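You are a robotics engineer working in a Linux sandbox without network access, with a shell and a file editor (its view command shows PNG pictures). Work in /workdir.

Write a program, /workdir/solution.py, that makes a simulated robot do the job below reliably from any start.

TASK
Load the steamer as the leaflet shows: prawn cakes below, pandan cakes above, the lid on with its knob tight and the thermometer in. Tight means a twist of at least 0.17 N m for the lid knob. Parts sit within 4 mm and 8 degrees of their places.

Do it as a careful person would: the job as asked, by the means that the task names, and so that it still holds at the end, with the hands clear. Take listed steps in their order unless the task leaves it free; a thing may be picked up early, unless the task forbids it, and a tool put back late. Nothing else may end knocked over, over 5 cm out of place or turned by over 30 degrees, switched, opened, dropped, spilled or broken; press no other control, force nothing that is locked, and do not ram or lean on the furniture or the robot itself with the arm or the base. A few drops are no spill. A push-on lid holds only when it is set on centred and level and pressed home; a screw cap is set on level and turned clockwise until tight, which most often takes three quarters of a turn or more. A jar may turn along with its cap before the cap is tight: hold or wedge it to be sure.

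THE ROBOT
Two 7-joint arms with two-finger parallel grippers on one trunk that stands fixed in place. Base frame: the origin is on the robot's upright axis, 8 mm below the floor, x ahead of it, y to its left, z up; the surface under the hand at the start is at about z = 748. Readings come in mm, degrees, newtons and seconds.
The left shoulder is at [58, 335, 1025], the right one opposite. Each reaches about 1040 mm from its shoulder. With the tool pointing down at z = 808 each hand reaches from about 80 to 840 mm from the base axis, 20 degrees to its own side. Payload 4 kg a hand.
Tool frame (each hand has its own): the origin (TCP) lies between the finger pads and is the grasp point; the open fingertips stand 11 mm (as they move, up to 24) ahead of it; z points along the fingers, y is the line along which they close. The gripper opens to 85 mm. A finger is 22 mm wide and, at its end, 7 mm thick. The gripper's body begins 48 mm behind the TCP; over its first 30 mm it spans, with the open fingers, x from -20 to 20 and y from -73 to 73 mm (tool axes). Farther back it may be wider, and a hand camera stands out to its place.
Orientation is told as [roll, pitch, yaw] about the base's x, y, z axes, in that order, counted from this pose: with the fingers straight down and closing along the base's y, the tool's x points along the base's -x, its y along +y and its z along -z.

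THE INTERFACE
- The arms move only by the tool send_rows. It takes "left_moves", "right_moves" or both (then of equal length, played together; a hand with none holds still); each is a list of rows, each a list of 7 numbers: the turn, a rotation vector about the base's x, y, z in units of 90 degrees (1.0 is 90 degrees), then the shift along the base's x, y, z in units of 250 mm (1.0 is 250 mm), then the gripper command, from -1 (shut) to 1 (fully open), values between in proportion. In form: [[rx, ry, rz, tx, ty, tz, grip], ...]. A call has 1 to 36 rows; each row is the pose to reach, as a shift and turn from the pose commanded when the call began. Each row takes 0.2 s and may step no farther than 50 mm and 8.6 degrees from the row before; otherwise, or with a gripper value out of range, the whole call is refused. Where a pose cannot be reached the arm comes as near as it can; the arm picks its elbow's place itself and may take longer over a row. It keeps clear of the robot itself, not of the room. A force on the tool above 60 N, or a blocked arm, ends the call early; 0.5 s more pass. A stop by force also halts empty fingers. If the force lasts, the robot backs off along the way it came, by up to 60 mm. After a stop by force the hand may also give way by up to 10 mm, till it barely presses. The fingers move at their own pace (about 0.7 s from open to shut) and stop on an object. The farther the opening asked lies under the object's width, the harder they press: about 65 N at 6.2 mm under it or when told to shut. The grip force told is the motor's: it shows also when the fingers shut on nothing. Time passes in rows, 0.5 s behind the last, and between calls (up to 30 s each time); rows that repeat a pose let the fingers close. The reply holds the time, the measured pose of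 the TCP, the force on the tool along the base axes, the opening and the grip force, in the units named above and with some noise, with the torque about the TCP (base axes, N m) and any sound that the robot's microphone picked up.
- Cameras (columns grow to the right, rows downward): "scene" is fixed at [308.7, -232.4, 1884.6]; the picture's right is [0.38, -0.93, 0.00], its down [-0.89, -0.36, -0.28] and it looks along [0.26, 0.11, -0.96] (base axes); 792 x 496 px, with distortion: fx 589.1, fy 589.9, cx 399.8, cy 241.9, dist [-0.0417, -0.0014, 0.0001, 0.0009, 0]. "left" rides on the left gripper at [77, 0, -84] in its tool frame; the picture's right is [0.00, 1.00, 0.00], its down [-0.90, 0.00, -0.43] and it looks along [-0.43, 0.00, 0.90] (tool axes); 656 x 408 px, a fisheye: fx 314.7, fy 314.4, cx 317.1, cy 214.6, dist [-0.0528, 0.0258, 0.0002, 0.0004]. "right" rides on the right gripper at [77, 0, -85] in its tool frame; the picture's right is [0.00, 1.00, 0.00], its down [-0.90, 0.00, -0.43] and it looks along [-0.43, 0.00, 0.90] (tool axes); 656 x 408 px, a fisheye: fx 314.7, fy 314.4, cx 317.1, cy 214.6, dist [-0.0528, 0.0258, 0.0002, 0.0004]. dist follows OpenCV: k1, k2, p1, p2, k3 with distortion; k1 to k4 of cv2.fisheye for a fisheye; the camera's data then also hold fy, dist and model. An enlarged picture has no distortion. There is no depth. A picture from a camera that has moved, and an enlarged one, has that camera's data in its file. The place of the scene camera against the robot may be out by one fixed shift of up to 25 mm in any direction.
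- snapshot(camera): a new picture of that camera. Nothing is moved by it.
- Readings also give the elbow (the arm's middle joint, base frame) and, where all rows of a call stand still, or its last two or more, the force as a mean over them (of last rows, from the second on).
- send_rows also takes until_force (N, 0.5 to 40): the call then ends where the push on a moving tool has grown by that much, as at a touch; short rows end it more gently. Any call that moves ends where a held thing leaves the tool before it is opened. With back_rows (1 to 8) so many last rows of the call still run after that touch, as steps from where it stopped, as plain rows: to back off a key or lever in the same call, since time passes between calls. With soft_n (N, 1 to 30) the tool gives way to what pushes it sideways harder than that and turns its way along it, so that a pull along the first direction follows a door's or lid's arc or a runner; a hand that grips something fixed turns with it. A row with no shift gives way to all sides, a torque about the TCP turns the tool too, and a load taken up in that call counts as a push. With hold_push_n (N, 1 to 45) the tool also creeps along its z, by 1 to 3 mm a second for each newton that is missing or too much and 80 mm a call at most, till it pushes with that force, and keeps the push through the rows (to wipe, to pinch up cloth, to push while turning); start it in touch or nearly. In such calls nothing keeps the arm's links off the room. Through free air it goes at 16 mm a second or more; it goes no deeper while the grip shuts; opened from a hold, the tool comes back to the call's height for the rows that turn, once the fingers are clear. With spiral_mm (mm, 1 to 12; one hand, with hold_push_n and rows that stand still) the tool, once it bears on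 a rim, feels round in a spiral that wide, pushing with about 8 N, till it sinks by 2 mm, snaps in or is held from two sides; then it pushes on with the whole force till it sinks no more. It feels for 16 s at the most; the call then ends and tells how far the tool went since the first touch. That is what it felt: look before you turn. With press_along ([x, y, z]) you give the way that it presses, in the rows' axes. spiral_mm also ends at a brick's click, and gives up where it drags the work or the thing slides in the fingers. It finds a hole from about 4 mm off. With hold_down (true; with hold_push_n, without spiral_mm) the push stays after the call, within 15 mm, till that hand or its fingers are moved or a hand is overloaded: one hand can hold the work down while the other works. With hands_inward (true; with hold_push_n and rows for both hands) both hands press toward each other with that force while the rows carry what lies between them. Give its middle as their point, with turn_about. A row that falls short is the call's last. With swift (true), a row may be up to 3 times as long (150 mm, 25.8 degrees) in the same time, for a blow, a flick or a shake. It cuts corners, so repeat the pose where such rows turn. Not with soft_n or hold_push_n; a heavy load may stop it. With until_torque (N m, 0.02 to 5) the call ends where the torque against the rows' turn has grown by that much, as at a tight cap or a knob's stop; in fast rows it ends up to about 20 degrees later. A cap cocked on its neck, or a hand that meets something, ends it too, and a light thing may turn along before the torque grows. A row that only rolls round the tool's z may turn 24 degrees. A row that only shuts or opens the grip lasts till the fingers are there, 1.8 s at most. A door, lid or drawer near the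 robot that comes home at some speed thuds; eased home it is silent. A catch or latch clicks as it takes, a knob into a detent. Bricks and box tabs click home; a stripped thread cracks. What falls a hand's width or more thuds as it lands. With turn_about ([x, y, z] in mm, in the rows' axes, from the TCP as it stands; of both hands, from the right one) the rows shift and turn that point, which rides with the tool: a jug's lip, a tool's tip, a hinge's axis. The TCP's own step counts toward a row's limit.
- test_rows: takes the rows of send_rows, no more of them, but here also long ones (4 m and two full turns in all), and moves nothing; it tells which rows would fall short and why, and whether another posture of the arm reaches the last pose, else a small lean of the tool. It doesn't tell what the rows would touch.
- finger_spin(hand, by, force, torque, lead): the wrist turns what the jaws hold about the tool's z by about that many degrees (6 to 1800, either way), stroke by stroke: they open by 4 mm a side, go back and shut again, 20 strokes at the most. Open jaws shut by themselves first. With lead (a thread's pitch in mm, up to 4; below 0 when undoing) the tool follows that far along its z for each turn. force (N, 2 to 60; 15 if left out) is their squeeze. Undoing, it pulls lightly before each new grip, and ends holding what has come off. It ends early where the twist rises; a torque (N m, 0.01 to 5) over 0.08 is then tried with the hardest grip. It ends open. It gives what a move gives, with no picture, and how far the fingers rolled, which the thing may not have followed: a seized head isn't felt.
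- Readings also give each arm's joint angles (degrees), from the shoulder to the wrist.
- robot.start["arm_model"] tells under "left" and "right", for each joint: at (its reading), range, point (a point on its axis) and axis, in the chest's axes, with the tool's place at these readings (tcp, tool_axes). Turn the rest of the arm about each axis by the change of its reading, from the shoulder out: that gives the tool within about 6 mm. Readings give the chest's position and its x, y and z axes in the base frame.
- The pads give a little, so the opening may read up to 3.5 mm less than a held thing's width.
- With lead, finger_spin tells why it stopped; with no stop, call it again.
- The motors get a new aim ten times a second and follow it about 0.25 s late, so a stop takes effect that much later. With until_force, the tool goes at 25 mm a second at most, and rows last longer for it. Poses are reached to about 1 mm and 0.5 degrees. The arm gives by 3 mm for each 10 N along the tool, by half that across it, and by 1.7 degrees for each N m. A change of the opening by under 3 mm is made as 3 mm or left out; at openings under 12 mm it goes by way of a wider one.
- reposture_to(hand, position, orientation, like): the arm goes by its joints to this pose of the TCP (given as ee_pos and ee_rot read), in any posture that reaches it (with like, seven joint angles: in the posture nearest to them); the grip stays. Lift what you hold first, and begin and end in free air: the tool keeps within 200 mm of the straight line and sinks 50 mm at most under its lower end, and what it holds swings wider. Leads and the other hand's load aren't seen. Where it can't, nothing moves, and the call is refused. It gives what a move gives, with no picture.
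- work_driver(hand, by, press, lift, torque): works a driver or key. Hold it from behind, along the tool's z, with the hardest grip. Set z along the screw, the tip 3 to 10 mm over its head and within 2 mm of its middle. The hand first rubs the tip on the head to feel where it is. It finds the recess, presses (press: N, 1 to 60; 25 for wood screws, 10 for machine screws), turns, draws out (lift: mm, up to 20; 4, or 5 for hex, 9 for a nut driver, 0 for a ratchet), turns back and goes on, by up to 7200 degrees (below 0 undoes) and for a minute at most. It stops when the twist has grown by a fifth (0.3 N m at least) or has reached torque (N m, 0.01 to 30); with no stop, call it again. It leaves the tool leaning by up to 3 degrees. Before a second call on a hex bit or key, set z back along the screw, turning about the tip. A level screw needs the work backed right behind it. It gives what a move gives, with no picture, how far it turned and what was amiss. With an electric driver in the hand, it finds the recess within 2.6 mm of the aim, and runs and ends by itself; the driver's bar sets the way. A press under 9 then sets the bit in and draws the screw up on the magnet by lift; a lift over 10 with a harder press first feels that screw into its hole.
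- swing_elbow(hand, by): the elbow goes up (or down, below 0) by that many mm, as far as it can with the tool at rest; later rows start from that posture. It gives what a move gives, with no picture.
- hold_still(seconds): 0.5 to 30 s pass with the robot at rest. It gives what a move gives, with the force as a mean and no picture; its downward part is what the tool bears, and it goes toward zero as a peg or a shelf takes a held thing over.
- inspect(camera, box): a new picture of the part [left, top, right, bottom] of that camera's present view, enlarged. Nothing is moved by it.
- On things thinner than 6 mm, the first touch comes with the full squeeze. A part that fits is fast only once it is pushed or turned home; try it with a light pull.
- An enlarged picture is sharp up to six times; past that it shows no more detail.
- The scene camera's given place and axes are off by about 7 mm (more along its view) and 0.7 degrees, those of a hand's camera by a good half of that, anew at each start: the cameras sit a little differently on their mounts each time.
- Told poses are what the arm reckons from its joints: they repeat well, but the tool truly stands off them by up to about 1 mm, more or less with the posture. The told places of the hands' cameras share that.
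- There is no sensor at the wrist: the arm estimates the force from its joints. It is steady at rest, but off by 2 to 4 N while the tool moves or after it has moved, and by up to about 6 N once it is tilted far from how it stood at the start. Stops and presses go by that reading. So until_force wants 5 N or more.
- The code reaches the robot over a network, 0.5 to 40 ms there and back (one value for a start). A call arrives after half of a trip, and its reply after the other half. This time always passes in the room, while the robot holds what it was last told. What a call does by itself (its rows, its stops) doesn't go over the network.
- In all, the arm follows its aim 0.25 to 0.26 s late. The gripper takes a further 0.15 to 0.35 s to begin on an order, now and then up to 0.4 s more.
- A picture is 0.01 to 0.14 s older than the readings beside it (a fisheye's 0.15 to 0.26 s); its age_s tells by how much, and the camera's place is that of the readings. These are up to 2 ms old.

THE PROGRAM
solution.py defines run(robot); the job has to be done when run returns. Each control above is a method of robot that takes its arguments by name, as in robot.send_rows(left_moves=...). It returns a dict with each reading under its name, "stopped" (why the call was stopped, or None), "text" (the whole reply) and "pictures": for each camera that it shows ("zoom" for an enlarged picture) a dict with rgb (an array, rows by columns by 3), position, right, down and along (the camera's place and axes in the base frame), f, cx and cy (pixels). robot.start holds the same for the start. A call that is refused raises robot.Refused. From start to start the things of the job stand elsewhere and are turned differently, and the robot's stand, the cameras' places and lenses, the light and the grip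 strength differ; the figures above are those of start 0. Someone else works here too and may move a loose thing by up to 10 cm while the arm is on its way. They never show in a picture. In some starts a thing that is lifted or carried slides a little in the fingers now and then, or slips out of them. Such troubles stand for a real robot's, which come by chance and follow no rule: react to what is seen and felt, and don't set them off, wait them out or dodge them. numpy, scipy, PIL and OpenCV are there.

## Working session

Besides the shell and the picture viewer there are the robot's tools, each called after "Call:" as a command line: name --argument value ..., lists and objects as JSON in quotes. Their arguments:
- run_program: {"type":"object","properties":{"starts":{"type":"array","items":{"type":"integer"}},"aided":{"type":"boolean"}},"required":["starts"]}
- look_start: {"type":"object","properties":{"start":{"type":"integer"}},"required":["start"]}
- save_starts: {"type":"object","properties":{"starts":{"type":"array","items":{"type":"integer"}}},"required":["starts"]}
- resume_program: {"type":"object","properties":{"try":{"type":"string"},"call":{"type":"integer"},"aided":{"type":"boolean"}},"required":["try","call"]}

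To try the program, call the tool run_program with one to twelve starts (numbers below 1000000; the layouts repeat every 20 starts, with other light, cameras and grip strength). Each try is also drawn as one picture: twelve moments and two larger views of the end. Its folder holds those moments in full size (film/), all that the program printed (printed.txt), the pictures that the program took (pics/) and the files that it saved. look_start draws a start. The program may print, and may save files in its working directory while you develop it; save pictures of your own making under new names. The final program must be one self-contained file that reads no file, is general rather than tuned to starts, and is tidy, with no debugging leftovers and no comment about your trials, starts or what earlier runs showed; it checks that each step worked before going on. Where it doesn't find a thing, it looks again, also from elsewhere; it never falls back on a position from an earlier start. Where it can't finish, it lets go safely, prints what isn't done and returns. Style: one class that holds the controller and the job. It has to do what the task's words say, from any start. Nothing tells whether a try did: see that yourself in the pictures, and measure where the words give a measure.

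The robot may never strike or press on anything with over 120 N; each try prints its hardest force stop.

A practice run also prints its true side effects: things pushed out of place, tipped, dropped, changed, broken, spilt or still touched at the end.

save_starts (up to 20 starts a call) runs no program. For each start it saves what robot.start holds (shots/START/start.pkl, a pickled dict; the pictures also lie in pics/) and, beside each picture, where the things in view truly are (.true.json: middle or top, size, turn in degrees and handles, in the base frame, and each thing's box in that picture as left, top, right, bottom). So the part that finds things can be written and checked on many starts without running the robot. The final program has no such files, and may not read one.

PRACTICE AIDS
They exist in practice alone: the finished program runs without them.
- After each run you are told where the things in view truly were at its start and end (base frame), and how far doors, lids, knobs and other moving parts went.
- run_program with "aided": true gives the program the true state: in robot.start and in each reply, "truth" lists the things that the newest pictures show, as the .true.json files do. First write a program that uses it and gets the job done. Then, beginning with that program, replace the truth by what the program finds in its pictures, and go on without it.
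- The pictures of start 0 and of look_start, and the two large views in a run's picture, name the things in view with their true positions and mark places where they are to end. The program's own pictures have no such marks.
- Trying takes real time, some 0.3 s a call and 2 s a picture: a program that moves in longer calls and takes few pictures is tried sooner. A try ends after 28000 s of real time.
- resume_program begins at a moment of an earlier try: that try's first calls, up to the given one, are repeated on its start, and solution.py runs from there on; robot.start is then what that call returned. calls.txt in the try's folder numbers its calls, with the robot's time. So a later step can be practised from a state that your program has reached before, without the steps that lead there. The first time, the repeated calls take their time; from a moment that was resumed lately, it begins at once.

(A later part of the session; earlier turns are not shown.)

```bash
cd /workdir && sed -n 380,800p dev/p3.py
```

```text
        self.grasp(hand, name, *pick)
        if hand == "right" and shape.radius > 50 and not self.on_steamer(part.at):
            self.vacated.append(part.at)
        self.travel(hand, *self.holding(hand, place + Z * 26, axes))
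        self.regard(hand)
        if shape is KNOB:
            place = self.steady_top(self.picture(hand)).at + Z * KNOB_SEAT
        self.seat(hand, place, axes, NESTING)
        self.release(hand)

    def steady_top(self, pic):
        """The steamer's uppermost part as this picture, taken from just above it, shows it."""
        top = self.parts[self.top]
        seen = fit(pic, top.shape, [(top.at, top.axes)], 10, SLIDE)
        if seen.score < 0.2:
            raise RuntimeError("the steamer is not where it was")
        return seen

    # ------------------------------------------------------------ the job: each step returns True once it is seen done

    def view_tier(self, hand, name):
        """Looks at a tier from several sides, which tells how the camera sits on the hand."""
        tier, views = self.examine(hand, name, TIER), []
        middle = tier.at + Z * 12
        for heading, lean, distance in ((0, 25, 330), (75, 35, 230), (75, 5, 210), (-75, 0, 210)):
            self.look_down(hand, middle, distance, [SIDE[hand] * heading], [lean])
            pic = self.picture(hand, middle, 95)
            views.append((pic, fit(pic, TIER, [(tier.at + Z * z, tier.axes) for z in range(-10, 11, 2)], 20, FREE, tries=3)))
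        self.tier_views[hand] = views
        return min(seen.score for _, seen in views) > 0.4 and mount_errors([views])[2] < 0.7

    def survey(self):
        errors, self.table, _ = mount_errors(list(self.tier_views.values()))
        self.mount = dict(zip(self.tier_views, errors))
        self.parts = {name: part._replace(at=flat(part.at) + Z * self.table) for name, part in self.parts.items()}
        pot = self.examine("right", "pot", POT)
        pics = [pic for hand in ("right", "left") for pic in self.sweep(hand, 1)]
        self.parts.update({f"leaflet {k}": leaflet for k, leaflet in enumerate(leaflets_in(pics, pot.at))})
        for note, pic in product((self.note_cakes, self.note_clutter), pics):
            note(pic)
        return True

    def stack(self, hand, name, shape):
        """Sets a tier or the lid on the steamer, centred over the pot and turned like it."""
        if not self.brought(name):
            base = self.examine(hand, self.top, self.parts[self.top].shape if self.top in self.parts else POT)
            self.yaw += wrap(bearing(base.axes[:, 0]) - self.yaw, base.shape.period)
        base, part = self.parts[self.top], self.examine(hand, name, shape)
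        place = base.at + self.to_centre(base, 0.9) + Z * (base.shape.height - NESTING)
        by = wrap(self.yaw - bearing(part.axes[:, 0]), shape.period)
        if norm(part.at - place) > 2.8 or angle(part.axes[:, 2], Z) > 1.5 or abs(by) > 3.5:
            return self.carry(hand, name, place, by)
        self.top = name
        return True

    def loose_cakes(self, flavour):
        return [name for name in self.parts if name.startswith(flavour)]

    def fill(self, flavour):
        """Sets one more cake in the top tier."""
        tier = self.parts[self.top]
        loaded = [part.at for name, part in self.parts.items() if name.startswith("loaded")]
        holes = [hole for hole in (HOLES + Z * CUP_SEAT) @ tier.axes.T if all(norm(tier.at + hole - at) > 20 for at in loaded)]
        if not holes:
            return True
        for hand in SIDE:
            pics = self.sweep(hand, 3)
            while len(self.loose_cakes(flavour)) < len(holes) and (pic := next(pics, None)):
                self.note_cakes(pic)
        if not self.loose_cakes(flavour):
            raise RuntimeError(f"no more {flavour} cakes are to be seen")
        hand, name, hole, pick, put = self.plan_cake(self.loose_cakes(flavour), holes)
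        try:
            self.load_cake(hand, name, hole, pick, put)
        except RuntimeError:
            self.let_go(hand)
            self.find_cake(hand, name)
            raise

    def plan_cake(self, names, holes):
        """Shares the holes out so that every cake can be brought to its own, and picks the easiest one."""
        middle, styles = self.parts[self.top].at, list(product(SIDE, (0, 12, 22, -15)))
        picks = {(name, hand, lean): self.easiest(hand, [grip_pose(CUP, self.parts[name].at, a, lean) for a in range(0, 360, 12)],
                                                  CUP.grip.wide, excess(SIDE[hand] * (middle - self.parts[name].at)[1], 100, 10))
                 for name in names for hand, lean in styles}
        puts = [{(hand, lean): self.easiest(hand, [grip_pose(CUP, middle + hole + Z * 54, bearing(hole) + a, lean) for a in (0, 180)],
                                            CUP.grip.loose, (lean / 8) ** 2) for hand, lean in styles} for hole in holes]
        costs = np.array([[[picks[(name, *style)][1] + put[style][1] for style in styles] for put in puts] for name in names])
        plans = []
        for cake, hole in zip(*linear_sum_assignment(costs.min(2))):
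            name, (hand, lean) = names[cake], styles[costs[cake, hole].argmin()]
            pick, cost = picks[name, hand, lean]
            urgency = 1000 * self.on_steamer(self.parts[name].at) + 20 * self.on_steamer(self.aim[hand][:3]) - cost
            plans.append((urgency, hand, name, holes[hole], pick, puts[hole][hand, lean][0]))
        return max(plans, key=lambda plan: plan[0])[1:]

    def load_cake(self, hand, name, hole, pick, put):
        self.grasp(hand, name, *pick)
        self.travel(hand, *put)
        self.regard(hand)
        place, axes = self.steady_top(self.picture(hand)).at + hole, self.in_hand(hand).axes
        self.seat(hand, place, turn(swing(axes[:, 2], Z)) @ axes, 10)
        self.release(hand)
        pic = self.picture(hand, place + Z * 20, 70)
        with suppress(RuntimeError):
            place = self.steady_top(pic).at + hole
        cup = cup_near(pic, place, 9)
        if cup.score < 0.4 or norm(flat(cup.at - place)) > 4 or angle(cup.axes[:, 2], Z) > 5:
            raise RuntimeError(f"the {name} does not sit in its hole")
        self.parts[f"loaded {name}"] = self.parts.pop(name)._replace(at=place)

    def find_cake(self, hand, name):
        """Looks for a cake that has gone astray."""
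        last = self.parts.pop(name).at
        tier = self.examine(hand, self.top, TIER)
        pic = self.picture(hand, tier.at + Z * 30, 110)
        for middle in circles(pic, 23.3, tier.at[2] + CUP_SEAT + 28, 0.4)[:8]:
            cup = refine([pic], CUP, middle - Z * 26, UPRIGHT, SHIFT_TILT)
            if cup.score > 0.5 and flavour_of(pic, cup) and all(norm(cup.at - part.at) > 25 for part in self.parts.values() if part.shape is CUP):
                self.parts[name] = cup
                return
        self.note_cakes(next(self.sweep(hand, 1, [last])))

    def brought(self, name):
        return name in self.parts and self.on_steamer(self.parts[name].at)

    def knob_on(self, seat):
        self.look_down("right", seat, 200, leans=(-5, 50))
        seen = fit(self.picture("right", seat + Z * 15, 45), KNOB, [(seat, UPRIGHT)], 8, SLIDE)
        return seen.score > 0.4 and norm(seen.at - seat) < 5

    def set_knob(self):
        seat = self.parts["lid"].at + Z * KNOB_SEAT
        if self.brought("knob") and self.knob_on(seat):
            return True
        self.examine("right", "knob", KNOB)
        self.note_clutter(self.picture("right"))
        self.carry("right", "knob", seat, 0)

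    def tighten(self):
        """The left hand screws the knob down, while the right one keeps the lid from turning by its grommet.

        Once the thread has taken, the lid hangs just clear of the tier, so that it does not drag that along.
        """
        lid = self.examine("right", "lid", KNOBBED_LID)
        seat, ahead = lid.at + Z * KNOB_SEAT, bearing(lid.at - SHOULDER["left"])
        short = norm(overreach("left", *grip_pose(KNOB, seat, 0)))
        lean, half = (short / 3.2, 50) if short > 11 else (0, 100)
        self.park("right")
        self.travel("left", *grip_pose(KNOB, seat + Z * 20, ahead - half, lean), KNOB.grip.loose)
        seat += np.mean([self.knob_offset(seat, heading, lean) for heading in (ahead - half, ahead + half)], 0)
        at, axes = fork_pose(lid.at, bearing(lid.axes[:, 0]))
        self.travel("right", at + Z * 22, axes, 24)
        if self.move("right", at, shift=4, until_force=8) or self.round_knob(seat, ahead + half, lean, until_force=10):
            raise RuntimeError("the fingers met something on the lid")
        self.set_opening("right", 18)
        for _ in range(1300 // half):
            self.set_opening("left", KNOB.grip.firm)
            if not self.grips("left"):
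                raise RuntimeError("the fingers did not close on the knob")
            if self.screwed < 720:
                self.round_knob(seat - Z * 0.5, ahead + half - 10, lean)
            tight = self.stroke(seat + Z * 3, ahead - half, lean)
            self.round_knob(seat, self.aim["left"][6], lean)
            self.set_opening("left", 44)
            if tight:
                break
            self.round_knob(seat, ahead + half, lean)
        self.set_opening("right", 30)
        for hand in SIDE:
            self.move(hand, by=Z * 20, shift=10)
        self.screwed *= tight                     # a knob that never gets tight has not taken the thread
        return tight

    def sunk(self):
        return Z * THREAD_PITCH * min(self.screwed / 360, THREAD_TURNS)

    def round_knob(self, seat, heading, lean, **limits):
        """Takes the left hand round the knob's axis to that heading."""
        start = self.aim["left"][6]
        headings = np.linspace(start, heading, 2 + int(abs(heading - start) / 23))
        stops = [coordinates(*grip_pose(KNOB, seat - self.sunk(), a, lean), a) for a in headings]
        stopped = self.play("left", stops, twist=8.4 if lean else 23.5, **limits)
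        self.screwed += (start - self.aim["left"][6]) * (self.opening["left"] == KNOB.grip.firm)
        return stopped

    def knob_offset(self, seat, heading, lean):
        self.round_knob(seat + Z * 20, heading, lean)
        knob = fit(self.picture("left", seat + Z * 20, 40), KNOB, [(seat - self.sunk(), UPRIGHT)], 6, SLIDE)
        if knob.score < 0.4:
            raise RuntimeError("the knob is not where it was")
        return flat(knob.at - seat)

    def stroke(self, seat, end, lean):
        """Turns the gripped knob: briskly while the thread runs free, then by feel. Returns whether it is tight.

        The twist shows in how far the grommet pushes the right hand aside, about 1 mm for 0.1 N m.
        The left arm gives way as well, and is aimed against that so that the lid stays centred.
        """
        self.round_knob(seat, self.aim["left"][6], lean)
        brisk, bias = min(360 * THREAD_TURNS - 40 - self.screwed, self.aim["left"][6] - end), 0
        if brisk > 1:
            self.round_knob(seat, self.aim["left"][6] - brisk, lean, until_torque=0.7)
        while (heading := self.aim["left"][6]) > end + 1:
            give = (self.pose("right")[0] - self.aim["right"][:3]) @ toward(self.yaw - 90)
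            if give > 2.7:
                self.round_knob(seat, heading + give, lean)
                return True
            bias += 0.7 * flat(grip_pose(KNOB, seat, heading, lean)[0] - self.pose("left")[0])
            self.round_knob(seat + np.clip(bias, -4, 4), heading - min(4, 3.9 - give), lean)
        return False

    def straighten_lid(self):
        """Eases the lid back by its knob if it has followed the tightening; lifted, it puts no twist on the thread."""
        lid = self.examine("right", "lid", KNOBBED_LID)
        by, shift = wrap(self.yaw - bearing(lid.axes[:, 0])), self.to_centre(lid, 3.5)
        if abs(by) < 4 and norm(shift) < 1.6 + self.attempt:
            return True
        knob = lid.at + Z * KNOB_SEAT - self.sunk()
        poses = [grip_pose(KNOB, knob + Z * 24, a, lean) for a in range(-60, 91, 15) for lean in (0, 12)]
        self.travel("right", *self.easiest("right", poses, KNOB.grip.loose)[0], KNOB.grip.loose)
        self.move("right", by=Z * -24, until_force=10)
        self.close_on("right", "knob", Found(KNOB, knob, UPRIGHT, 1))
        self.move("right", by=Z * 3, shift=1.5)
        self.move("right", *self.holding("right", knob + shift + Z * 3, turn(Z * by)), shift=1, twist=2)
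        self.move("right", by=Z * -3, shift=1.5)
        self.release("right")

    def gauge_place(self):
        return self.parts["lid"].at + self.parts["lid"].axes @ GROMMET + Z * 6

    def gauge_grip(self, gauge, slant):
        """The easiest grip across the dial of a lying thermometer, its stem at that slant to the fingers, and its cost."""
        poses, body = [], hand_points(GAUGE.grip.loose)
        for roll in range(0, 360, 6):
            axes = gauge.axes @ turn(Z * roll) @ turn(Y * -slant)
            at, up = gauge.at - 14 * axes[:, 2], Z - axes[2, 1] * axes[:, 1]
            if angle(axes[:, 2], -Z) < 51 and abs(axes[2, 1]) < 0.45:
                lowest = (at + body[body[:, 3] == 0, :3] @ axes.T)[:, 2].min()
                poses.append((at + up / up[2] * max(0, self.table + 3 - lowest), axes))
        penalties = [(angle(axes[:, 2], -Z) / 12) ** 2 + (axes[2, 1] / 0.07) ** 2 for _, axes in poses]
        return self.easiest("right", poses, GAUGE.grip.wide, penalties) if poses else (None, np.inf)

    def insertion(self, offset, turned):
        """The tool pose that holds the thermometer just over the grommet, and its cost."""
        above, headings = self.gauge_place() + Z * (GAUGE.height + 8), range(0, 360, 12)
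        return self.easiest("right", [(above - tool(a) @ turned.T @ offset, tool(a) @ turned.T) for a in headings],
                            GAUGE.grip.loose, [excess(abs(wrap(a - self.yaw, 180)), 40, 3) for a in headings])

    def resting(self, slant):
        """How to stand the thermometer on its edge where another part has left room: the tool's axes, the dial's place, the cost."""
        plans = []
        for spot, heading, droop in product(self.vacated, range(0, 360, 20), (0, 8)):
            gauge = Found(GAUGE, spot + Z * GAUGE.radius, turn(Z * heading) @ turn(Y * (90 - droop)), 1)
            put, cost = self.gauge_grip(gauge, slant)
            plans.append((put and put[1], gauge.at, cost + droop + (self.gauge_grip(gauge, -75)[1] if put else 0)))
        return min(plans, key=lambda plan: plan[2])

    def gauge_in(self):
        place = self.gauge_place()
        self.look_down("right", place, 170, leans=(-5, 50))
        seen = fit(self.picture("right", place, 40), GAUGE, [(place + Z * z, tool(0)) for z in range(0, 21, 2)], 3, SHIFT, tries=3)
        return seen.score > 0.4 and norm(seen.at - place) < 5

    def insert_gauge(self):
        """Takes the thermometer and puts it in; if it lies the wrong way for that, first stands it on its edge."""
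        if self.brought("thermometer") and self.gauge_in():
            return True
        if self.attempt:
            self.examine("right", "lid", KNOBBED_LID)
        gauge, plans = self.examine("right", "thermometer", GAUGE), []
        self.note_clutter(self.picture("right"))
        for slant in range(-145, 146, 10):
            pick, cost = self.gauge_grip(gauge, slant)
            if pick and -90 < slant < -60:
                plans.append((cost + self.insertion(14 * Z, turn(Y * slant))[1] + ((slant + 75) / 8) ** 2, pick, slant, None))
            elif pick:
                *rest, more = self.resting(slant)
                plans.append((cost + more + 40, pick, slant, rest))
        _, pick, slant, rest = min(plans, key=lambda plan: plan[0])
        self.parts["thermometer"] = gauge._replace(axes=pick[1] @ turn(Y * slant))
        self.grasp("right", "thermometer", *pick)
        if rest:
            return self.set_down("right", rest[1], rest[0] @ self.held["right"][2])
        self.travel("right", *self.insertion(*self.held["right"][1:])[0])
        self.regard("right")
        axes = self.in_hand("right").axes
        self.seat("right", self.gauge_place(), turn(swing(axes[:, 2], -Z)) @ axes, 30)
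        self.release("right")

    def stand_back(self):
        for hand in SIDE:
            self.park(hand)
        return True

    def let_go(self, hand):
        """Frees the hand: what it carries is put back, anything else is let go of where it is."""
        for _ in range(3):
            try:
                if hand in self.held:
                    return self.put_back(hand)
                self.set_opening(hand, min(self.read(hand, "opening") + 8, 85))
                return self.move(hand, by=Z * 30, shift=15)
            except Exception as setback:
                print(f"Setback: {setback}")

    def persist(self, step, tries):
        for self.attempt in range(tries):
            try:
                if step():
                    return True
            except Exception as setback:
                print(f"Setback: {setback}")
                for hand in sorted(SIDE, key=lambda h: h in self.held):
                    self.let_go(hand)
        return False

    def job(self):
        return [("measuring the left camera", partial(self.view_tier, "left", "lower tier"), 4),
                ("measuring the right camera", partial(self.view_tier, "right", "upper tier"), 4),
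                ("surveying the table", self.survey, 3),
                ("the lower tier", partial(self.stack, "left", "lower tier", TIER), 7),
                ("the prawn cakes", partial(self.fill, "prawn"), 14),
                ("the upper tier", partial(self.stack, "right", "upper tier", TIER), 7),
                ("the pandan cakes", partial(self.fill, "pandan"), 14),
                ("the lid", partial(self.stack, "right", "lid", LID), 7),
                ("the knob", self.set_knob, 6),
                ("tightening the knob", self.tighten, 3),
                ("straightening the lid", self.straighten_lid, 4),
                ("the thermometer", self.insert_gauge, 9)]

    def run(self):
        job = self.job()
        while job and self.persist(*job[0][1:]):
            job.pop(0)
        self.persist(self.stand_back, 3)
        print("Not done: " + ", ".join(label for label, _, _ in job) if job else "The steamer is loaded.")


def run(robot):
    SteamerLoader(robot).run()
```

```bash
cd /workdir && cat dev/h.py dev/e0.py dev/x2.py dev/x3.py; cat dev/tj.py dev/tz.py dev/res.py; ls runs/035_start300 runs/035_start300/pics | head -60; ls runs | head -40
```

```text
# ======== development harness
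import sys, time, pickle, traceback
np.set_printoptions(precision=1,suppress=True,linewidth=220)
T0=time.time(); LOG=open('log.txt','w',1); _print=print; S={'n':0,'truth':None,'me':None,'calls':0}
def log(*a): _print('%4.0f %5.0f #%d'%(time.time()-T0,S['me'].readings['time_s'] if S['me'] else 0,S['calls']),*a,file=LOG)
def print(*a): log('PRINT',*a); _print(*a)
NAMES={id(POT):'steamer pot',id(TIER):'steamer tier',id(CUP):'cake',id(LID):'steamer lid',id(KNOBBED_LID):'steamer lid',id(KNOB):'lid knob',id(GAUGE):'thermometer',id(LEAFLET):'leaflet'}
def versus(f):
    n=NAMES.get(id(f.shape),'?'); c=f.at+f.axes[:,2]*(15 if f.shape is GAUGE else f.shape.height/2)
    L=[t for t in S['truth'] or [] if t['name'].endswith(n)]
    s='%s %s yaw %.1f tilt %.1f score %.2f'%(n,f.at,bearing(f.axes[:,0]),angle(f.axes[:,2],-Z if f.shape is GAUGE else Z),f.score)
    if L:
        t=min(L,key=lambda t:norm(c-t['centre'])); s+=' ERR %s yaw %.1f ttilt %d'%(c-t['centre'],wrap(bearing(f.axes[:,0])-t['yaw'],f.shape.period) if f.shape.period>12 else 0,t['tilt'])
    return s
def wrapf(name):
    g=globals()[name]
    def w(*a,**k):
        r=g(*a,**k); c=sys._getframe(1).f_code.co_name
        if c not in('locate','<listcomp>'): log('   ',name,c,versus(r))
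        return r
    globals()[name]=w
wrapf('fit'); wrapf('locate')
class Counted:
    def __init__(s,r): s.r=r; s.start=r.start; s.Refused=r.Refused
    def __getattr__(s,k):
        def f(**kw): S['calls']+=1; return getattr(s.r,k)(**kw)
        return f
class Dev(SteamerLoader):
    def play(s,h,stops,*a,**k):
        f=sys._getframe(1); c=f.f_code.co_name+'<'+f.f_back.f_code.co_name
        try: return super().play(h,stops,*a,**k)
        finally:
            r=s.readings; ex=[l[:160] for l in r['text'].split('\n') if not l.startswith(('stops so','left_','right_','chest','time_s','left joints','right joints','stopped'))]
            e=coordinates(*s.pose(h),stops[-1][6])-stops[-1]
            log(h[0],c,s.pose(h)[0],'h%.0f l%.0f'%(s.aim[h][6],norm(s.aim[h][3:6])),'e',e[:3],'%.1f'%norm(e[3:]),'F',s.read(h,'contact_force'),'M%.2f'%s.read(h,'moment')[2],'o',r[h+'_opening'],r[h+'_gripper_force'],'j',np.round(r[h+'_joint angles']).astype(int),(r['stopped'] or '')[:110],ex or '',*(['GIVE',(s.pose('right')[0]-s.aim['right'][:3])[:2],s.read('right','contact_force')[0],'S%.0f'%s.screwed] if 'round_knob' in c else []))
    def picture(s,h,*a):
        p=super().picture(h,*a); S['n']+=1; c=sys._getframe(1).f_code.co_name
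        q={k:v for k,v in p.items() if k!='rgb'}; q['png']=cv2.imencode('.png',p['rgb'])[1]; q['truth']=S['truth']; q['table']=s.table; q['held']=s.in_hand(h)[1:3] if h in s.held else None; q['top']=s.parts[s.top][1:3] if s.top in s.parts else None
        pickle.dump(q,open('p%03d.pkl'%S['n'],'wb')); log('PIC',S['n'],h,c); return p
    def state(s):
        d={k:v for k,v in s.__dict__.items() if k not in('robot','readings','tier_views')}
        d['parts']={n:(NAMES[id(p.shape)],*p[1:]) for n,p in s.parts.items()}; d['lens']={h:{k:v for k,v in s.robot.start['pictures'][h].items() if k!='rgb'} for h in SIDE}; return d
    def persist(s,step,tries):
        S['step']=S.get('step',-1)+1; pickle.dump((S['calls'],S['step'],s.state()),open('state%d.pkl'%S['step'],'wb'))
        log('STEP',S['step'],getattr(step,'func',step).__name__); r=super().persist(step,tries)
        if S['step']==2:
            log('table',s.table,s.mount,'clutter',len(s.clutter))
            for n,p in s.parts.items(): log('   ',n,p.at,'%.2f'%p.score)
        return r
    def job(s): return super().job()[S.get('step',-1)+1:LAST]
    def let_go(s,h):
        if sys.exc_info()[1]: log('TRACE',[f.name for f in traceback.extract_tb(sys.exc_info()[2])],sys.exc_info()[1])
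        return super().let_go(h)
LAST=99; RESUME=None
def run(robot):
    r=Counted(robot)
    for k in('snapshot','inspect'):
        def f(k=k,**kw):
            S['calls']+=1; x=getattr(robot,k)(**kw); S['truth']=x.get('truth'); return x
        setattr(r,k,f)
    me=S['me']=Dev(r)
    if RESUME:
        import base64; S['calls'],step,d=pickle.loads(base64.b64decode(RESUME)); S['step']=step-1; sh={NAMES[id(x)]:x for x in(POT,TIER,CUP,KNOBBED_LID,LID,KNOB,GAUGE,LEAFLET)}
        r.start=dict(r.start,pictures={h:dict(v,rgb=np.zeros((408,656,3),np.uint8)) for h,v in d.pop('lens').items()})
        d['parts']={n:Found(sh[p[0]],*p[1:]) for n,p in d['parts'].items()}; me.__dict__.update(d)
    try: me.run()
    except Exception: log(traceback.format_exc()); raise
    log('END cpu',time.process_time())
import numpy as np
def run(robot):
    g=30/42.5-1; o=44/42.5-1; last=[None]
    def show(r,tag=''):
        p=robot.snapshot(camera='left'); T=sorted({(t['name'],tuple(t['centre'])):t for t in p['truth']}.values(),key=lambda t:t['centre'][2])
        s=' | '.join('%d %d %d %d'%(*t['centre'],t['yaw']) for t in T if t['name'] in('steamer tier','steamer pot'))+' '+str([t['tilt'] for t in T if 'cake' in t['name'] and t['tilt']])
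        print(tag,r['left_ee_pos'][2],r['left_contact_force'][2],(r['stopped'] or '')[30:70],*['%d %d %d'%tuple(t['centre']) for t in T if t['name']=='steamer lid'],'|| '+s if s!=last[0] else ''); last[0]=s
        return r['stopped']
    def go(a,z=0,g=g,n=1,x=0,y=0): return robot.send_rows(left_moves=[[0,0,a*k/n/90,x*k/n/250,y*k/n/250,z*k/n/250,g] for k in range(1,n+1)])

Dev.fill=lambda s,f: True
_play=Dev.play
def play(s,h,stops,*a,**k):
    try: return _play(s,h,stops,*a,**k)
    finally:
        if S.get('step') in (9,10) and h=='left' and s.opening[h]==30:
            s.robot.snapshot(camera='right'); T=S['truth']
            T={(t['name'],round(t['centre'][2]/9)):t for t in T}.values()
            log('TRUTH',' | '.join('%d %d %d %d'%(*t['centre'],t['yaw']) for t in sorted(T,key=lambda t:t['centre'][2]) if t['name'] in('steamer pot','steamer tier','steamer lid','lid knob')),'S%.0f'%s.screwed,h[0],s.opening[h],sys._getframe(2).f_code.co_name)
Dev.play=play

_play=Dev.play
def play(s,h,stops,*a,**k):
    try: return _play(s,h,stops,*a,**k)
    finally:
        if S.get('step') in (9,10) and h=='left':
            s.robot.snapshot(camera='left'); T=S['truth']
            T={(t['name'],tuple(t['centre'])):t for t in T}.values()
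            log('TRUTH',' | '.join('%d %d %d %d t%d'%(*t['centre'],t['yaw'],t['tilt']) for t in sorted(T,key=lambda t:t['centre'][2]) if t['name'] in('steamer pot','steamer tier','steamer lid','lid knob')),[t['tilt'] for t in T if 'cake' in t['name']],'S%.0f'%s.screwed,s.opening[h])
Dev.play=play
"""jumps of nested parts and cup tilts between consecutive pictures"""
import sys,pickle,glob,numpy as np
for d in sorted(sum((glob.glob(f'/workdir/runs/{r}*') for r in sys.argv[1:]),[])):
    step=0; known={}; out=[]; tilted=0
    try: L=open(d+'/log.txt').readlines()
    except FileNotFoundError: continue
    for l in L:
        if ' STEP ' in l: step=int(l.split('STEP')[1].split()[0])
        if ' PIC ' in l and step>=3:
            n=int(l.split('PIC')[1].split()[0]); T=pickle.load(open(f'{d}/p{n:03d}.pkl','rb'))['truth'] or []
            pot=[t for t in T if t['name']=='steamer pot'] or ([known[0][0]] if 0 in known else [])
            if not pot: continue
            p=np.array(pot[0]['centre'])
            for t in T:
                c=np.array(t['centre'])
                if np.abs(c-p)[:2].sum()<25 and t['name'] in('steamer pot','steamer tier'):
                    for k,z in enumerate((0,53,91)):
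                        if abs(c[2]-p[2]-z)<2:
                            if k in known and np.linalg.norm(c-known[k][0]['centre'])>1.9: out.append('s%d-%d p%d L%d %s'%(known[k][1],step,n,k,(c-known[k][0]['centre'])[:2].astype(int)))
                            known[k]=t,step
            m=len({tuple(t['centre']) for t in T if 'cake' in t['name'] and t['tilt']>4 and t['centre'][2]<p[2]+95})
            if m>tilted: out.append('s%d p%d TILT%d'%(step,n,m)); tilted=m
    print(d.split('/')[-1],*out,sep='; ')
import sys,glob,pickle,numpy as np
# truth of things on the steamer through a run
d='/workdir/runs/'+sys.argv[1]; last=None
for f in sorted(glob.glob(d+'/p[0-9]*.pkl')):
    T=pickle.load(open(f,'rb'))['truth'] or []
    T={(t['name'],tuple(t['centre'])):t for t in T}.values()
    s=' | '.join('%s %d %d %d t%d'%(t['name'].split()[-1 if 'steamer' in t['name'] else 0][:3],*t['centre'],t['tilt']) for t in sorted(T,key=lambda t:(t['name'],t['centre'][0])) if (t['centre'][2]>800 or 'pot' in t['name']) and any(k in t['name'] for k in sys.argv[2].split(',')))
    if s!=last and s: print(f[-7:-4],s)
    last=s
"""end state per run, from the pictures' truth (aided) """
import sys,glob,re
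for run in sys.argv[1:]:
    for d in sorted(glob.glob(f'/workdir/runs/{run}*')):
        step=0; out=[]
        for l in open(d+'/log.txt'):
            if ' STEP ' in l: step=int(l.split('STEP')[1].split()[0])
            if ' PRINT ' in l: out.append('%d%s %s'%(step,l.split()[2],l.split('PRINT')[1].strip().replace('Setback: ','')[:60]))
        print(d.split('/')[-1],l.split()[:3],*out,sep='; ')
runs/035_start300:
calls.txt
film
film.png
log.txt
p001.pkl
p002.pkl
p003.pkl
p004.pkl
p005.pkl
p006.pkl
p007.pkl
p008.pkl
p009.pkl
p010.pkl
p011.pkl
p012.pkl
p013.pkl
p014.pkl
p015.pkl
p016.pkl
p017.pkl
p018.pkl
p019.pkl
p020.pkl
p021.pkl
p022.pkl
p023.pkl
p024.pkl
p025.pkl
p026.pkl
p027.pkl
p028.pkl
p029.pkl
p030.pkl
p031.pkl
p032.pkl
p033.pkl
p034.pkl
p035.pkl
p036.pkl
p037.pkl
p038.pkl
p039.pkl
p040.pkl
p041.pkl
p042.pkl
p043.pkl
p044.pkl
p045.pkl
p046.pkl
p047.pkl
p048.pkl
p049.pkl
p050.pkl
p051.pkl
p052.pkl
p053.pkl
p054.pkl
p055.pkl
002_start1
003_start0
004_start0
005_start0
006_start4
007_start4
008_start4
009_start4
010_start4
011_start4
012_start4
013_start4
014_start100
014_start101
014_start102
014_start103
014_start104
014_start105
018_start102
018_start14
019_start0
019_start1
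019_start14
019_start4
020_start0
020_start1
020_start14
020_start2
020_start3
020_start4
021_start0
021_start14
021_start3
021_start4
022_start0
022_start14
022_start3
022_start4
023_start0
023_start1
```

View /workdir/start0/pics/000_scene.png

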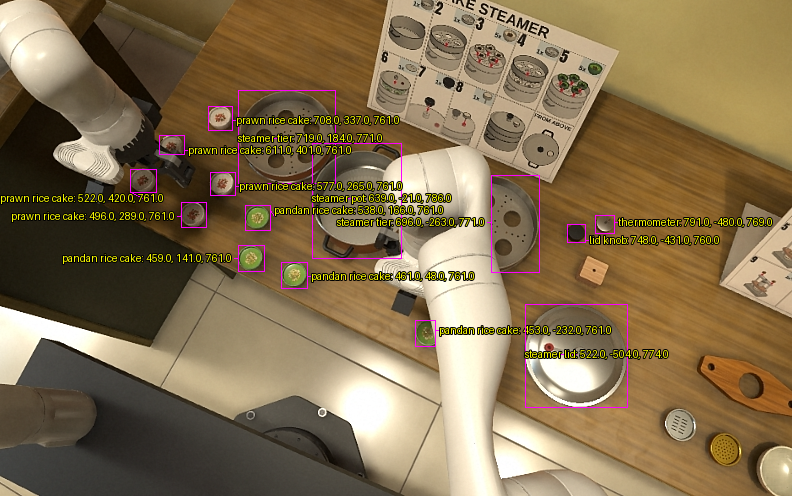

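```bash
cd /workdir && for f in e1 e2 e3 e4 e5 e6 e7 e8 e9; do echo "== $f"; cat dev/$f.py | cut -c1-220; done | head -220; grep -n "finger_spin" -r dev/*.py | cut -c1-200
```

```text
== e1
def run(robot):
    b=B(robot)
    # left gripper seen by the right camera
    b.move('left',[480,60,1000],down(90))
    b.move('right',[480,-130,1040],down(-90,0))
    b.move('right',[480,-130,1000],down(-90,70))
    b.snap('right','g0')
    for w in (85,48,22,0):
        b.move('left',w=w,hold=4)
        b.zoom('right',[480,60,1050],90,'g_a%d'%w)
    b.move('left',[480,60,1000],down(0))
    for w in (85,48,22,0):
        b.move('left',w=w,hold=4)
        b.zoom('right',[460,60,1050],90,'g_b%d'%w)
        b.snap('left','self%d'%w)
    b.move('left',[450,350,1050],down(0),w=85)
    b.move('right',[480,-200,1050],down(-90,0))
    b.move('right',[520,-263,950],down(-180,0))
    b.move('right',[520,-263,830],down(-180,70))
    b.snap('right','s0')
    b.zoom('right',[696,-263,771],75,'s_tier')
    b.zoom('right',[600,-263,771],30,'s_tier2')
    b.zoom('right',[748,-431,760],25,'s_knob')
    b.zoom('right',[791,-480,769],30,'s_th')
    b.zoom('right',[639,-21,786],90,'s_pot')
    b.zoom('right',[522,-504,780],50,'s_lid')
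    b.zoom('right',[461,48,761],30,'s_cup')
    b.snap('scene','sc')
== e2
def run(robot):
    b=B(robot)
    t=b.T('tier',[700,200])[0]; c=np.array(t['centre']); z0=t['foot_top_z'][0]; c[2]=z0+8
    pot=np.array(b.T('pot')[0]['centre'])
    def lookat(h,P,yaw,tilt,dist):
        R=down(yaw,tilt); cam=b.cam[h]; d=R@np.array([-0.25,0,0.968])
        b.move(h,P-d*dist-R@cam['position'],R,hold=2)
    for h,sg,cc in(('left',1,c),('right',-1,np.array([696,-263,z0+8.]))):
        for i,(yaw,tilt,dist) in enumerate([(20,0,260),(90,30,260),(180,0,330),(180,30,260),(270,30,260),(270,-10,260)]):
            lookat(h,cc,sg*yaw,tilt,dist)
            b.zoom(h,cc,85,'cal_%s%d'%(h,i)); b.snap(h,'calf_%s%d'%(h,i))
        b.move(h,[550,sg*350,1000],down(180))
    h='right'
    for n,P,rad in(('lid',[522,-504,770],105),('knob',[748,-431,765],30),('th',[791,-480,770],35),('cup',[453,-232,765],32),('pot',[639,-21,820],125)):
        for yaw,tilt in((-180,15),(-110,55)):
            lookat(h,np.array(P,float),yaw,tilt,330 if rad>100 else 220); b.zoom(h,P,rad,'%s%d'%(n,tilt))
            if n=='lid': b.zoom(h,[518,-480,785],45,'boss%d'%tilt)
        b.move(h,b.pose(h)[0]+[0,0,60],down(-180))
    b.move(h,[560,-300,930],down(-90))
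    b.move(h,[560,-190,825],down(-100,75))
    h='left'
    g=np.array([c[0],c[1]+91,z0+46+24-22])
    b.move(h,g+[0,0,60],down(180),w=25)
    b.move(h,g,until_force=8)
    b.move(h,w=0); b.show('tier')
    b.take(robot.hold_still(seconds=1),h)
    b.move(h,d=[0,0,100],step=20,hold=3); b.show('tier')
    b.snap('left','held_tier')
    b.move(h,[pot[0],pot[1]+91,g[2]+100],step=20,hold=2)
    b.zoom('right',[639,-21,850],110,'side_tier'); b.zoom('right',[560,-60,850],35,'side_tier2'); b.snap('left','held_tier2'); b.show('tier')
    b.move(h,d=[0,0,-40],step=2,until_force=8); b.show('tier')
    b.move(h,w=20,hold=2); b.show('tier')
    b.move(h,d=[0,0,60]); b.zoom('right',[560,-60,830],35,'side_tier3'); b.show('tier'); b.show('pot')
== e3
def run(robot):
    b=B(robot); T0=list(b.truth)
    pot=b.T('pot')[0]; z0=pot['foot_top_z'][0]; pc=np.array([*pot['centre'][:2],z0]); py=pot['yaw']
    park={'left':([450,380,z0+330],180),'right':([450,-380,z0+330],-180)}
    for h in park: b.go(h,np.array(park[h][0]),park[h][1])
    def near(n,p):
        t=b.T(n,p)[0]; print('   TRUE',t['name'],t['centre'],t['yaw'],t['tilt'],t['foot_top_z']); return t
    for lvl,(h,sg,kind) in enumerate((('left',1,'prawn'),('right',-1,'pandan'))):
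        t=b.T('tier',[600,sg*300])[0]; c=np.array([*t['centre'][:2],z0]); foot=68+38*lvl
        g=c+[0,sg*94,48]
        b.go(h,g+Z*60,180,w=25); b.move(h,g); b.fine(h,g); b.move(h,w=0); b.move(h,d=Z*(foot+30),step=20); t=near('tier',c+Z*(foot+50))
        dy=(py-t['yaw']+36)%72-36; off=rotv(Z*dy)@(b.pose(h)[0]-t['centre'])
        b.go(h,pc+Z*(foot+23+30)+off,180+dy); b.fine(h,pc+Z*(foot+23+14)+off); b.snap(h,'ht%d'%lvl)
        b.move(h,d=-Z*20,step=2,until_force=8); b.move(h,w=20); b.move(h,d=Z*70); t=near('tier',pc+Z*(foot+23))
        tc=np.array([*t['centre'][:2],t['foot_top_z'][0]])
        cups=sorted([x for x in T0 if kind in x['name']],key=lambda x:-sg*x['centre'][1])
        for i,cup in enumerate(cups):
            h2='left' if cup['centre'][1]>pc[1] else 'right'
            if h2!=h: b.go(h,np.array(park[h][0]),park[h][1]); h=h2
            a=t['yaw']+54+72*i; hole=tc+53*u2(a); yaw=(a-90)%180+90
            c=np.array([*cup['centre'][:2],z0]); g=c+Z*(26+20-11)
            b.go(h,c+Z*(foot+110),yaw,w=70); b.move(h,g+Z*40); b.move(h,g,step=15); b.move(h,w=45); b.move(h,c+Z*(foot+110)); tt=near(kind,c+Z*(foot+80))
            off=b.pose(h)[0]-tt['centre']
            b.move(h,hole+Z*110); b.move(h,hole+Z*(13+13+8)+off,step=15,hold=1)
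            if i in(0,4): b.snap(h,'hc%d%d'%(lvl,i))
            b.move(h,d=-Z*18,step=2,until_force=6); near(kind,hole+Z*25); b.move(h,w=54); b.move(h,hole+Z*110); near(kind,hole+Z*25); print('   hole',hole)
        b.snap(h,'loaded%d'%lvl)
        b.go(h,np.array(park[h][0]),park[h][1])
    h='right'; t=[x for x in T0 if 'steamer lid' in x['name']][0]; c=np.array([*t['centre'][:2],z0]); dy=(py-t['yaw']+180)%360-180
    g=c+Z*(25+23); b.go(h,c+Z*200,-180-dy/2,w=45); b.move(h,g+Z*30); b.move(h,g,step=10); b.fine(h,g); b.move(h,w=0); b.move(h,d=Z*180); t=near('steamer lid',c); b.snap(h,'hl')
    b.go(h,pc+Z*(48+180),-180+dy/2); b.fine(h,pc+Z*(48+144+14)); b.snap(h,'hl2'); b.move(h,d=-Z*20,step=2,until_force=8); b.move(h,w=45); b.move(h,d=Z*70); t=near('steamer lid',c)
    lc=np.array([*t['centre'][:2],t['foot_top_z'][0]])
    t=[x for x in T0 if 'knob' in x['name']][0]; c=np.array([*t['centre'][:2],z0]); g=c+Z*(9+22)
    b.go(h,c+Z*250,-180,w=60); b.move(h,g+Z*30); b.move(h,g,step=10); b.fine(h,g); b.move(h,w=28); b.move(h,c+Z*260); t=near('knob',c); b.snap(h,'hk')
    off=b.pose(h)[0]-t['centre']; b.move(h,lc+Z*(52+12+20)+off); b.fine(h,lc+Z*(52+12+4)+off); b.snap(h,'hk2'); near('knob',c)
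== e4
def run(robot):
    b=B(robot); h='right'; b.g[h]=-1
    r=robot.test_rows(right_moves=[[0,0,0,0,0,0.2,1],[0,0,1.9,0,0,0.2,1],[0,0,2.9,0,0,0.2,1]]); print({k:v for k,v in r.items() if k!='truth'})
    r=robot.test_rows(right_moves=[[0,0,0,0,0,0.2,1]]); print({k:v for k,v in r.items() if k!='truth'})
    r=robot.test_rows(right_moves=[[0,0,0,2,0,0.2,1]]); print({k:v for k,v in r.items() if k!='truth'})
    def sh(): print('    ',[(t['name'][-4:],t['centre'],t['yaw']) for t in b.truth if 'cake' not in t['name'] and 'pot' not in t['name'] and abs(t['centre'][1]+29)<20])
    def rel(a=0,dz=0,n=1,hold=0,w=None,tag='',**kw):
        if w is not None: b.g[h]=w/42.5-1
        rows=[[0,0,-(i+1)*a/n/90,0,0,dz*(i+1)/n/250,b.g[h]] for i in range(n)]
        return b.take(robot.send_rows(right_moves=rows+rows[-1:]*hold,**kw),h,tag)
    rel(dz=-16,n=16,until_force=6); sh()
    rel(dz=-2,hold=3); rel(72,-.2,8,tag='turn'); sh(); rel(dz=2,hold=2)
    for k in range(9):
        rel(w=48); rel(-180,0,18,tag='back'); rel(w=0); rel(dz=-6,n=2,hold=2,tag='push')
        if k<6: rel(180,-.5,15,tag='turn'); sh()
        else:
            r=rel(180,-.5,36,until_torque=0.35,tag='turn'); sh()
            if r['stopped']: break
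        rel(dz=6,n=2,hold=2,tag='unload')
    for j in range(14):
        if j==7: rel(dz=-6,n=2)
        rel(3,0,3,tag='turn'); sh()
== e5
def run(robot):
    b=B(robot); h='right'; b.g[h]=-1
    def sh():
        k=b.T('knob')[0]; l=b.T('steamer lid')[0]; print('     rel',(k['yaw']-l['yaw']+180)%360-180,l['centre'],l['yaw'],k['centre'],b.r['left_contact_force'])
    def rel(a=0,dz=0,n=1,hold=0,w=None,tag='',h='right',**kw):
        if w is not None: b.g[h]=w/42.5-1
        rows=[[0,0,-(i+1)*a/n/90,0,0,dz*(i+1)/n/250,b.g[h]] for i in range(n)]
        return b.take(robot.send_rows(**{h+'_moves':rows+rows[-1:]*hold},**kw),h,tag)
    rel(dz=6,n=2); rel(w=48); rel(-225,0,23)
    P=np.array([565,-29+65,842+20.5]); R=down(270,-50); tip=R@[10,0,23]
    b.go('left',P-tip+[0,120,60],270,-50); b.move('left',P-tip+[0,0,12],w=14); print(b.r['left_joint angles'])
    rel(dz=-20,n=10,h='left',until_force=6); rel(dz=-10,n=3,h='left'); sh(); b.snap('scene','s'); b.snap('left','l')
    rel(w=0)
    for j in range(30):
        rel(5,0,2,tag='turn'); sh()
== e6
def run(robot):
    b=B(robot); h='right'; b.g[h]=-1; z0=736.3
    def sh(): b.show('therm')
    def rel(d=(0,0,0),n=1,hold=0,w=None,tag='',h='right',**kw):
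        if w is not None: b.g[h]=w/42.5-1
        rows=[[0,0,0,*(np.array(d)*(i+1)/n/250),b.g[h]] for i in range(n)]
        return b.take(robot.send_rows(**{h+'_moves':rows+rows[-1:]*hold},**kw),h,tag)
    rel(Z*6,2); rel(w=48); rel(Z*80,3)
    c=np.array([496,-205,z0]); b.go(h,c+Z*250,-90,45,w=24)
    R=down(-90,45); p=c+Z*27-R@[0,0,19]
    b.move(h,p+Z*50,R); b.move(h,p,R,step=10); rel(w=0); sh(); rel(Z*50,3); sh(); b.snap(h,'a')
    s=np.array([600,-300,z0]); R=down(-90,-45); p=s+[0,21,17]-R@[0,0,19]
    b.move(h,p+Z*60,R); b.move(h,p+Z*6,R,step=15); sh(); rel(-Z*10,10,until_force=5); sh(); b.snap('scene','b'); rel(w=20); sh(); rel(Z*90,4); sh()
    R=down(-90,56); p=s+Z*17-R@[-2,0,14]
    b.move(h,p+Z*70,R,w=55); sh(); b.zoom(h,s+Z*17,50,'c'); b.move(h,p,R,step=15); rel(w=28); sh(); rel(Z*200,6); sh(); P,R=b.pose(h); b.zoom(h,P+R@[5,0,20],40,'d')
    l=b.T('steamer lid')[0]; g=np.array([*l['centre'][:2],842.3+32])+56*u2(l['yaw'])
    R=down(-270,-34); p=g+Z*36-R@[-2,0,14]; b.go(h,p+Z*50,-270,-34); sh(); b.move(h,p+Z*4,R,hold=2); sh(); print(g);  P,R=b.pose(h); b.zoom(h,P+R@[10,0,30],45,'e')
    for i in range(6):
        rel(-Z*6,3,until_force=15); sh()
    P,R=b.pose(h); b.zoom(h,P+R@[10,0,30],45,'f')
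    rel(w=48); sh(); rel(Z*60,3); b.go(h,g+Z*60,-180,0,w=14); b.zoom(h,g+Z*10,40,'g'); rel(-Z*30,15,until_force=6); sh()
    for i in range(3):
        rel(-Z*5,2); sh()
    rel(Z*80,3,w=85); sh(); b.zoom(h,g+Z*10,50,'h'); b.show('lid')
== e7
def run(robot):
    b=C(robot); h='right'; o='left'; z0=736.3
    def sh(): b.show('therm')
    b.go(h,d=Z*6); b.go(h,w=48); b.go(h,d=Z*80); b.cmd[h]=b.pose(h)
    c=np.array([496,-205,z0]); R=tool(17,35,197); p=c+Z*29-R@[0,0,16]
    b.go(h,p+Z*220,R,w=24); b.go(h,p+Z*50,R); b.go(h,p,R,step=10); b.go(h,w=0); sh(); b.go(h,d=Z*100); sh(); P,R=b.pose(h); b.zoom(h,P+R@[0,0,20],45,'a')
    dial=R.T@(c+Z*6-p); stem=R.T@Z
    H=np.array([480,-250,z0+230]); az=75; RL=tool(az,40,az); s=RL[:,2]
    RR=tool(az+180,145-40,az+180); print(RR@stem,s)
    b.go(h,H-RR@dial,RR); sh()
    pl=H-RL@[0,0,16]
    b.go(o,pl-s*60+Z*80,RL,w=55); b.go(o,pl-s*60,hold=1); b.zoom(o,H,45,'b'); b.zoom(h,H,45,'c'); sh(); print(H+s*15)
    b.go(o,pl,step=10,hold=1); b.snap('scene','d'); b.snap(o,'e'); sh(); b.go(o,w=28); sh(); b.go(h,w=30); sh(); b.go(h,d=-RR[:,2]*60,step=15,hold=1); sh()
    b.zoom(o,H,35,'f'); b.zoom(h,H+s*15,40,'g')
    b.go(h,[430,-420,z0+300],tool(0))
    l=b.all['steamer lid']; g=np.array([*l['centre'][:2],842.3+31.5])+56*toward(l['yaw']); print(l,g)
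    R=tool(l['yaw']); p=g+Z*36-R@[0,0,16]; b.go(o,p+Z*50,R); sh(); b.go(o,p+Z*4,hold=2); sh(); b.zoom(o,g+Z*15,45,'h')
    for i in range(6):
        b.go(o,d=-Z*6,step=2,until_force=15); sh()
    b.zoom(o,g,45,'i')
    b.go(o,d=-Z*5,step=2); sh(); b.go(o,d=-Z*5,step=2); sh()
    b.go(o,w=48); sh(); b.go(o,d=Z*60); b.go(o,g+Z*60,w=14); b.zoom(o,g+Z*10,40,'j'); b.go(o,d=-Z*30,step=2,until_force=6); sh()
    for i in range(3):
        b.go(o,d=-Z*5,step=3); sh()
    b.go(o,d=Z*80); sh(); b.zoom(o,g+Z*10,50,'k'); b.show('lid')
== e8
def run(robot):
    import sys; sys.stdout=open('log.txt','w',1); b=C(robot); T={}
    def note():
        for t in b.truth: T[(t['name'],*np.round(np.array(t['centre'][:2])/3))]=t
    def get(n,p): return sorted([t for t in T.values() if t['name']==n],key=lambda t:norm(np.array(t['centre'][:2])-p))
    note(); z0=[t for t in T.values()][0]['foot_top_z'][0]
    def over(h,x,y,H,name):
        P=np.array([x,y,740.]); a=b.natural(h,P); b.aim(h,P,tool(a,25,a+180),H); b.snap(h,name); note()
    def park(h): b.go(h,[420,400*SIDE[h],1050],tool(0))
    park('right')
    for h in SIDE:
        sg=SIDE[h]
        for i,(x,y) in enumerate([(430,380),(650,330),(460,80)] if sg>0 else [(450,-150),(720,-330),(680,-560),(430,-480)]): over(h,x,y,400,'sv_%s%d'%(h,i))
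        t=get('steamer tier',[600,sg*300])[0]; c=np.array([*t['centre'][:2],z0+13]); a=b.natural(h,c)
        for i,(dh,lean,side,dist) in enumerate([(0,25,180,330),(75*sg,0,0,210),(0,25,90*sg,220),(-75*sg,42,180,230),(-75*sg,0,0,210)]):
            b.aim(h,c,tool(a+dh,lean,a+dh+side),dist); b.zoom(h,c,95,'cal_%s%d'%(h,i))
        things=[('steamer pot',0),('prawn rice cake',0),('pandan rice cake',0)] if sg>0 else [('steamer lid',0),('lid knob',0),('thermometer',0)]
        for n,_ in things:
            t=get(n,[550,300])[0]; c=np.array(t['centre']); a=b.natural(h,c); k=n.split()[0 if 'cake' in n else -1][:5]
            big='steamer' in n
            b.go(h,d=Z*60)
            b.aim(h,c,tool(a,25,a+180),330 if big else 280); b.zoom(h,c,140 if big else 60,k+'0')
            if n in('lid knob','thermometer'): b.snap(h,k+'f')
            if norm(c[:2]-[58,335*sg])<640: b.go(h,c+Z*(130 if big else 90),tool(a),hold=1); b.zoom(h,c,110 if big else 50,k+'1')
            elif n=='thermometer': b.aim(h,c,tool(a,52,a+180),230); b.zoom(h,c,50,k+'1')
            if n=='thermometer': b.aim(h,c,tool(a,40,a-135),260); b.zoom(h,c,50,k+'2')
        b.go(h,d=Z*80); park(h)
    pickle.dump(list(T.values()),open('truth.pkl','wb'))

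== e9
```

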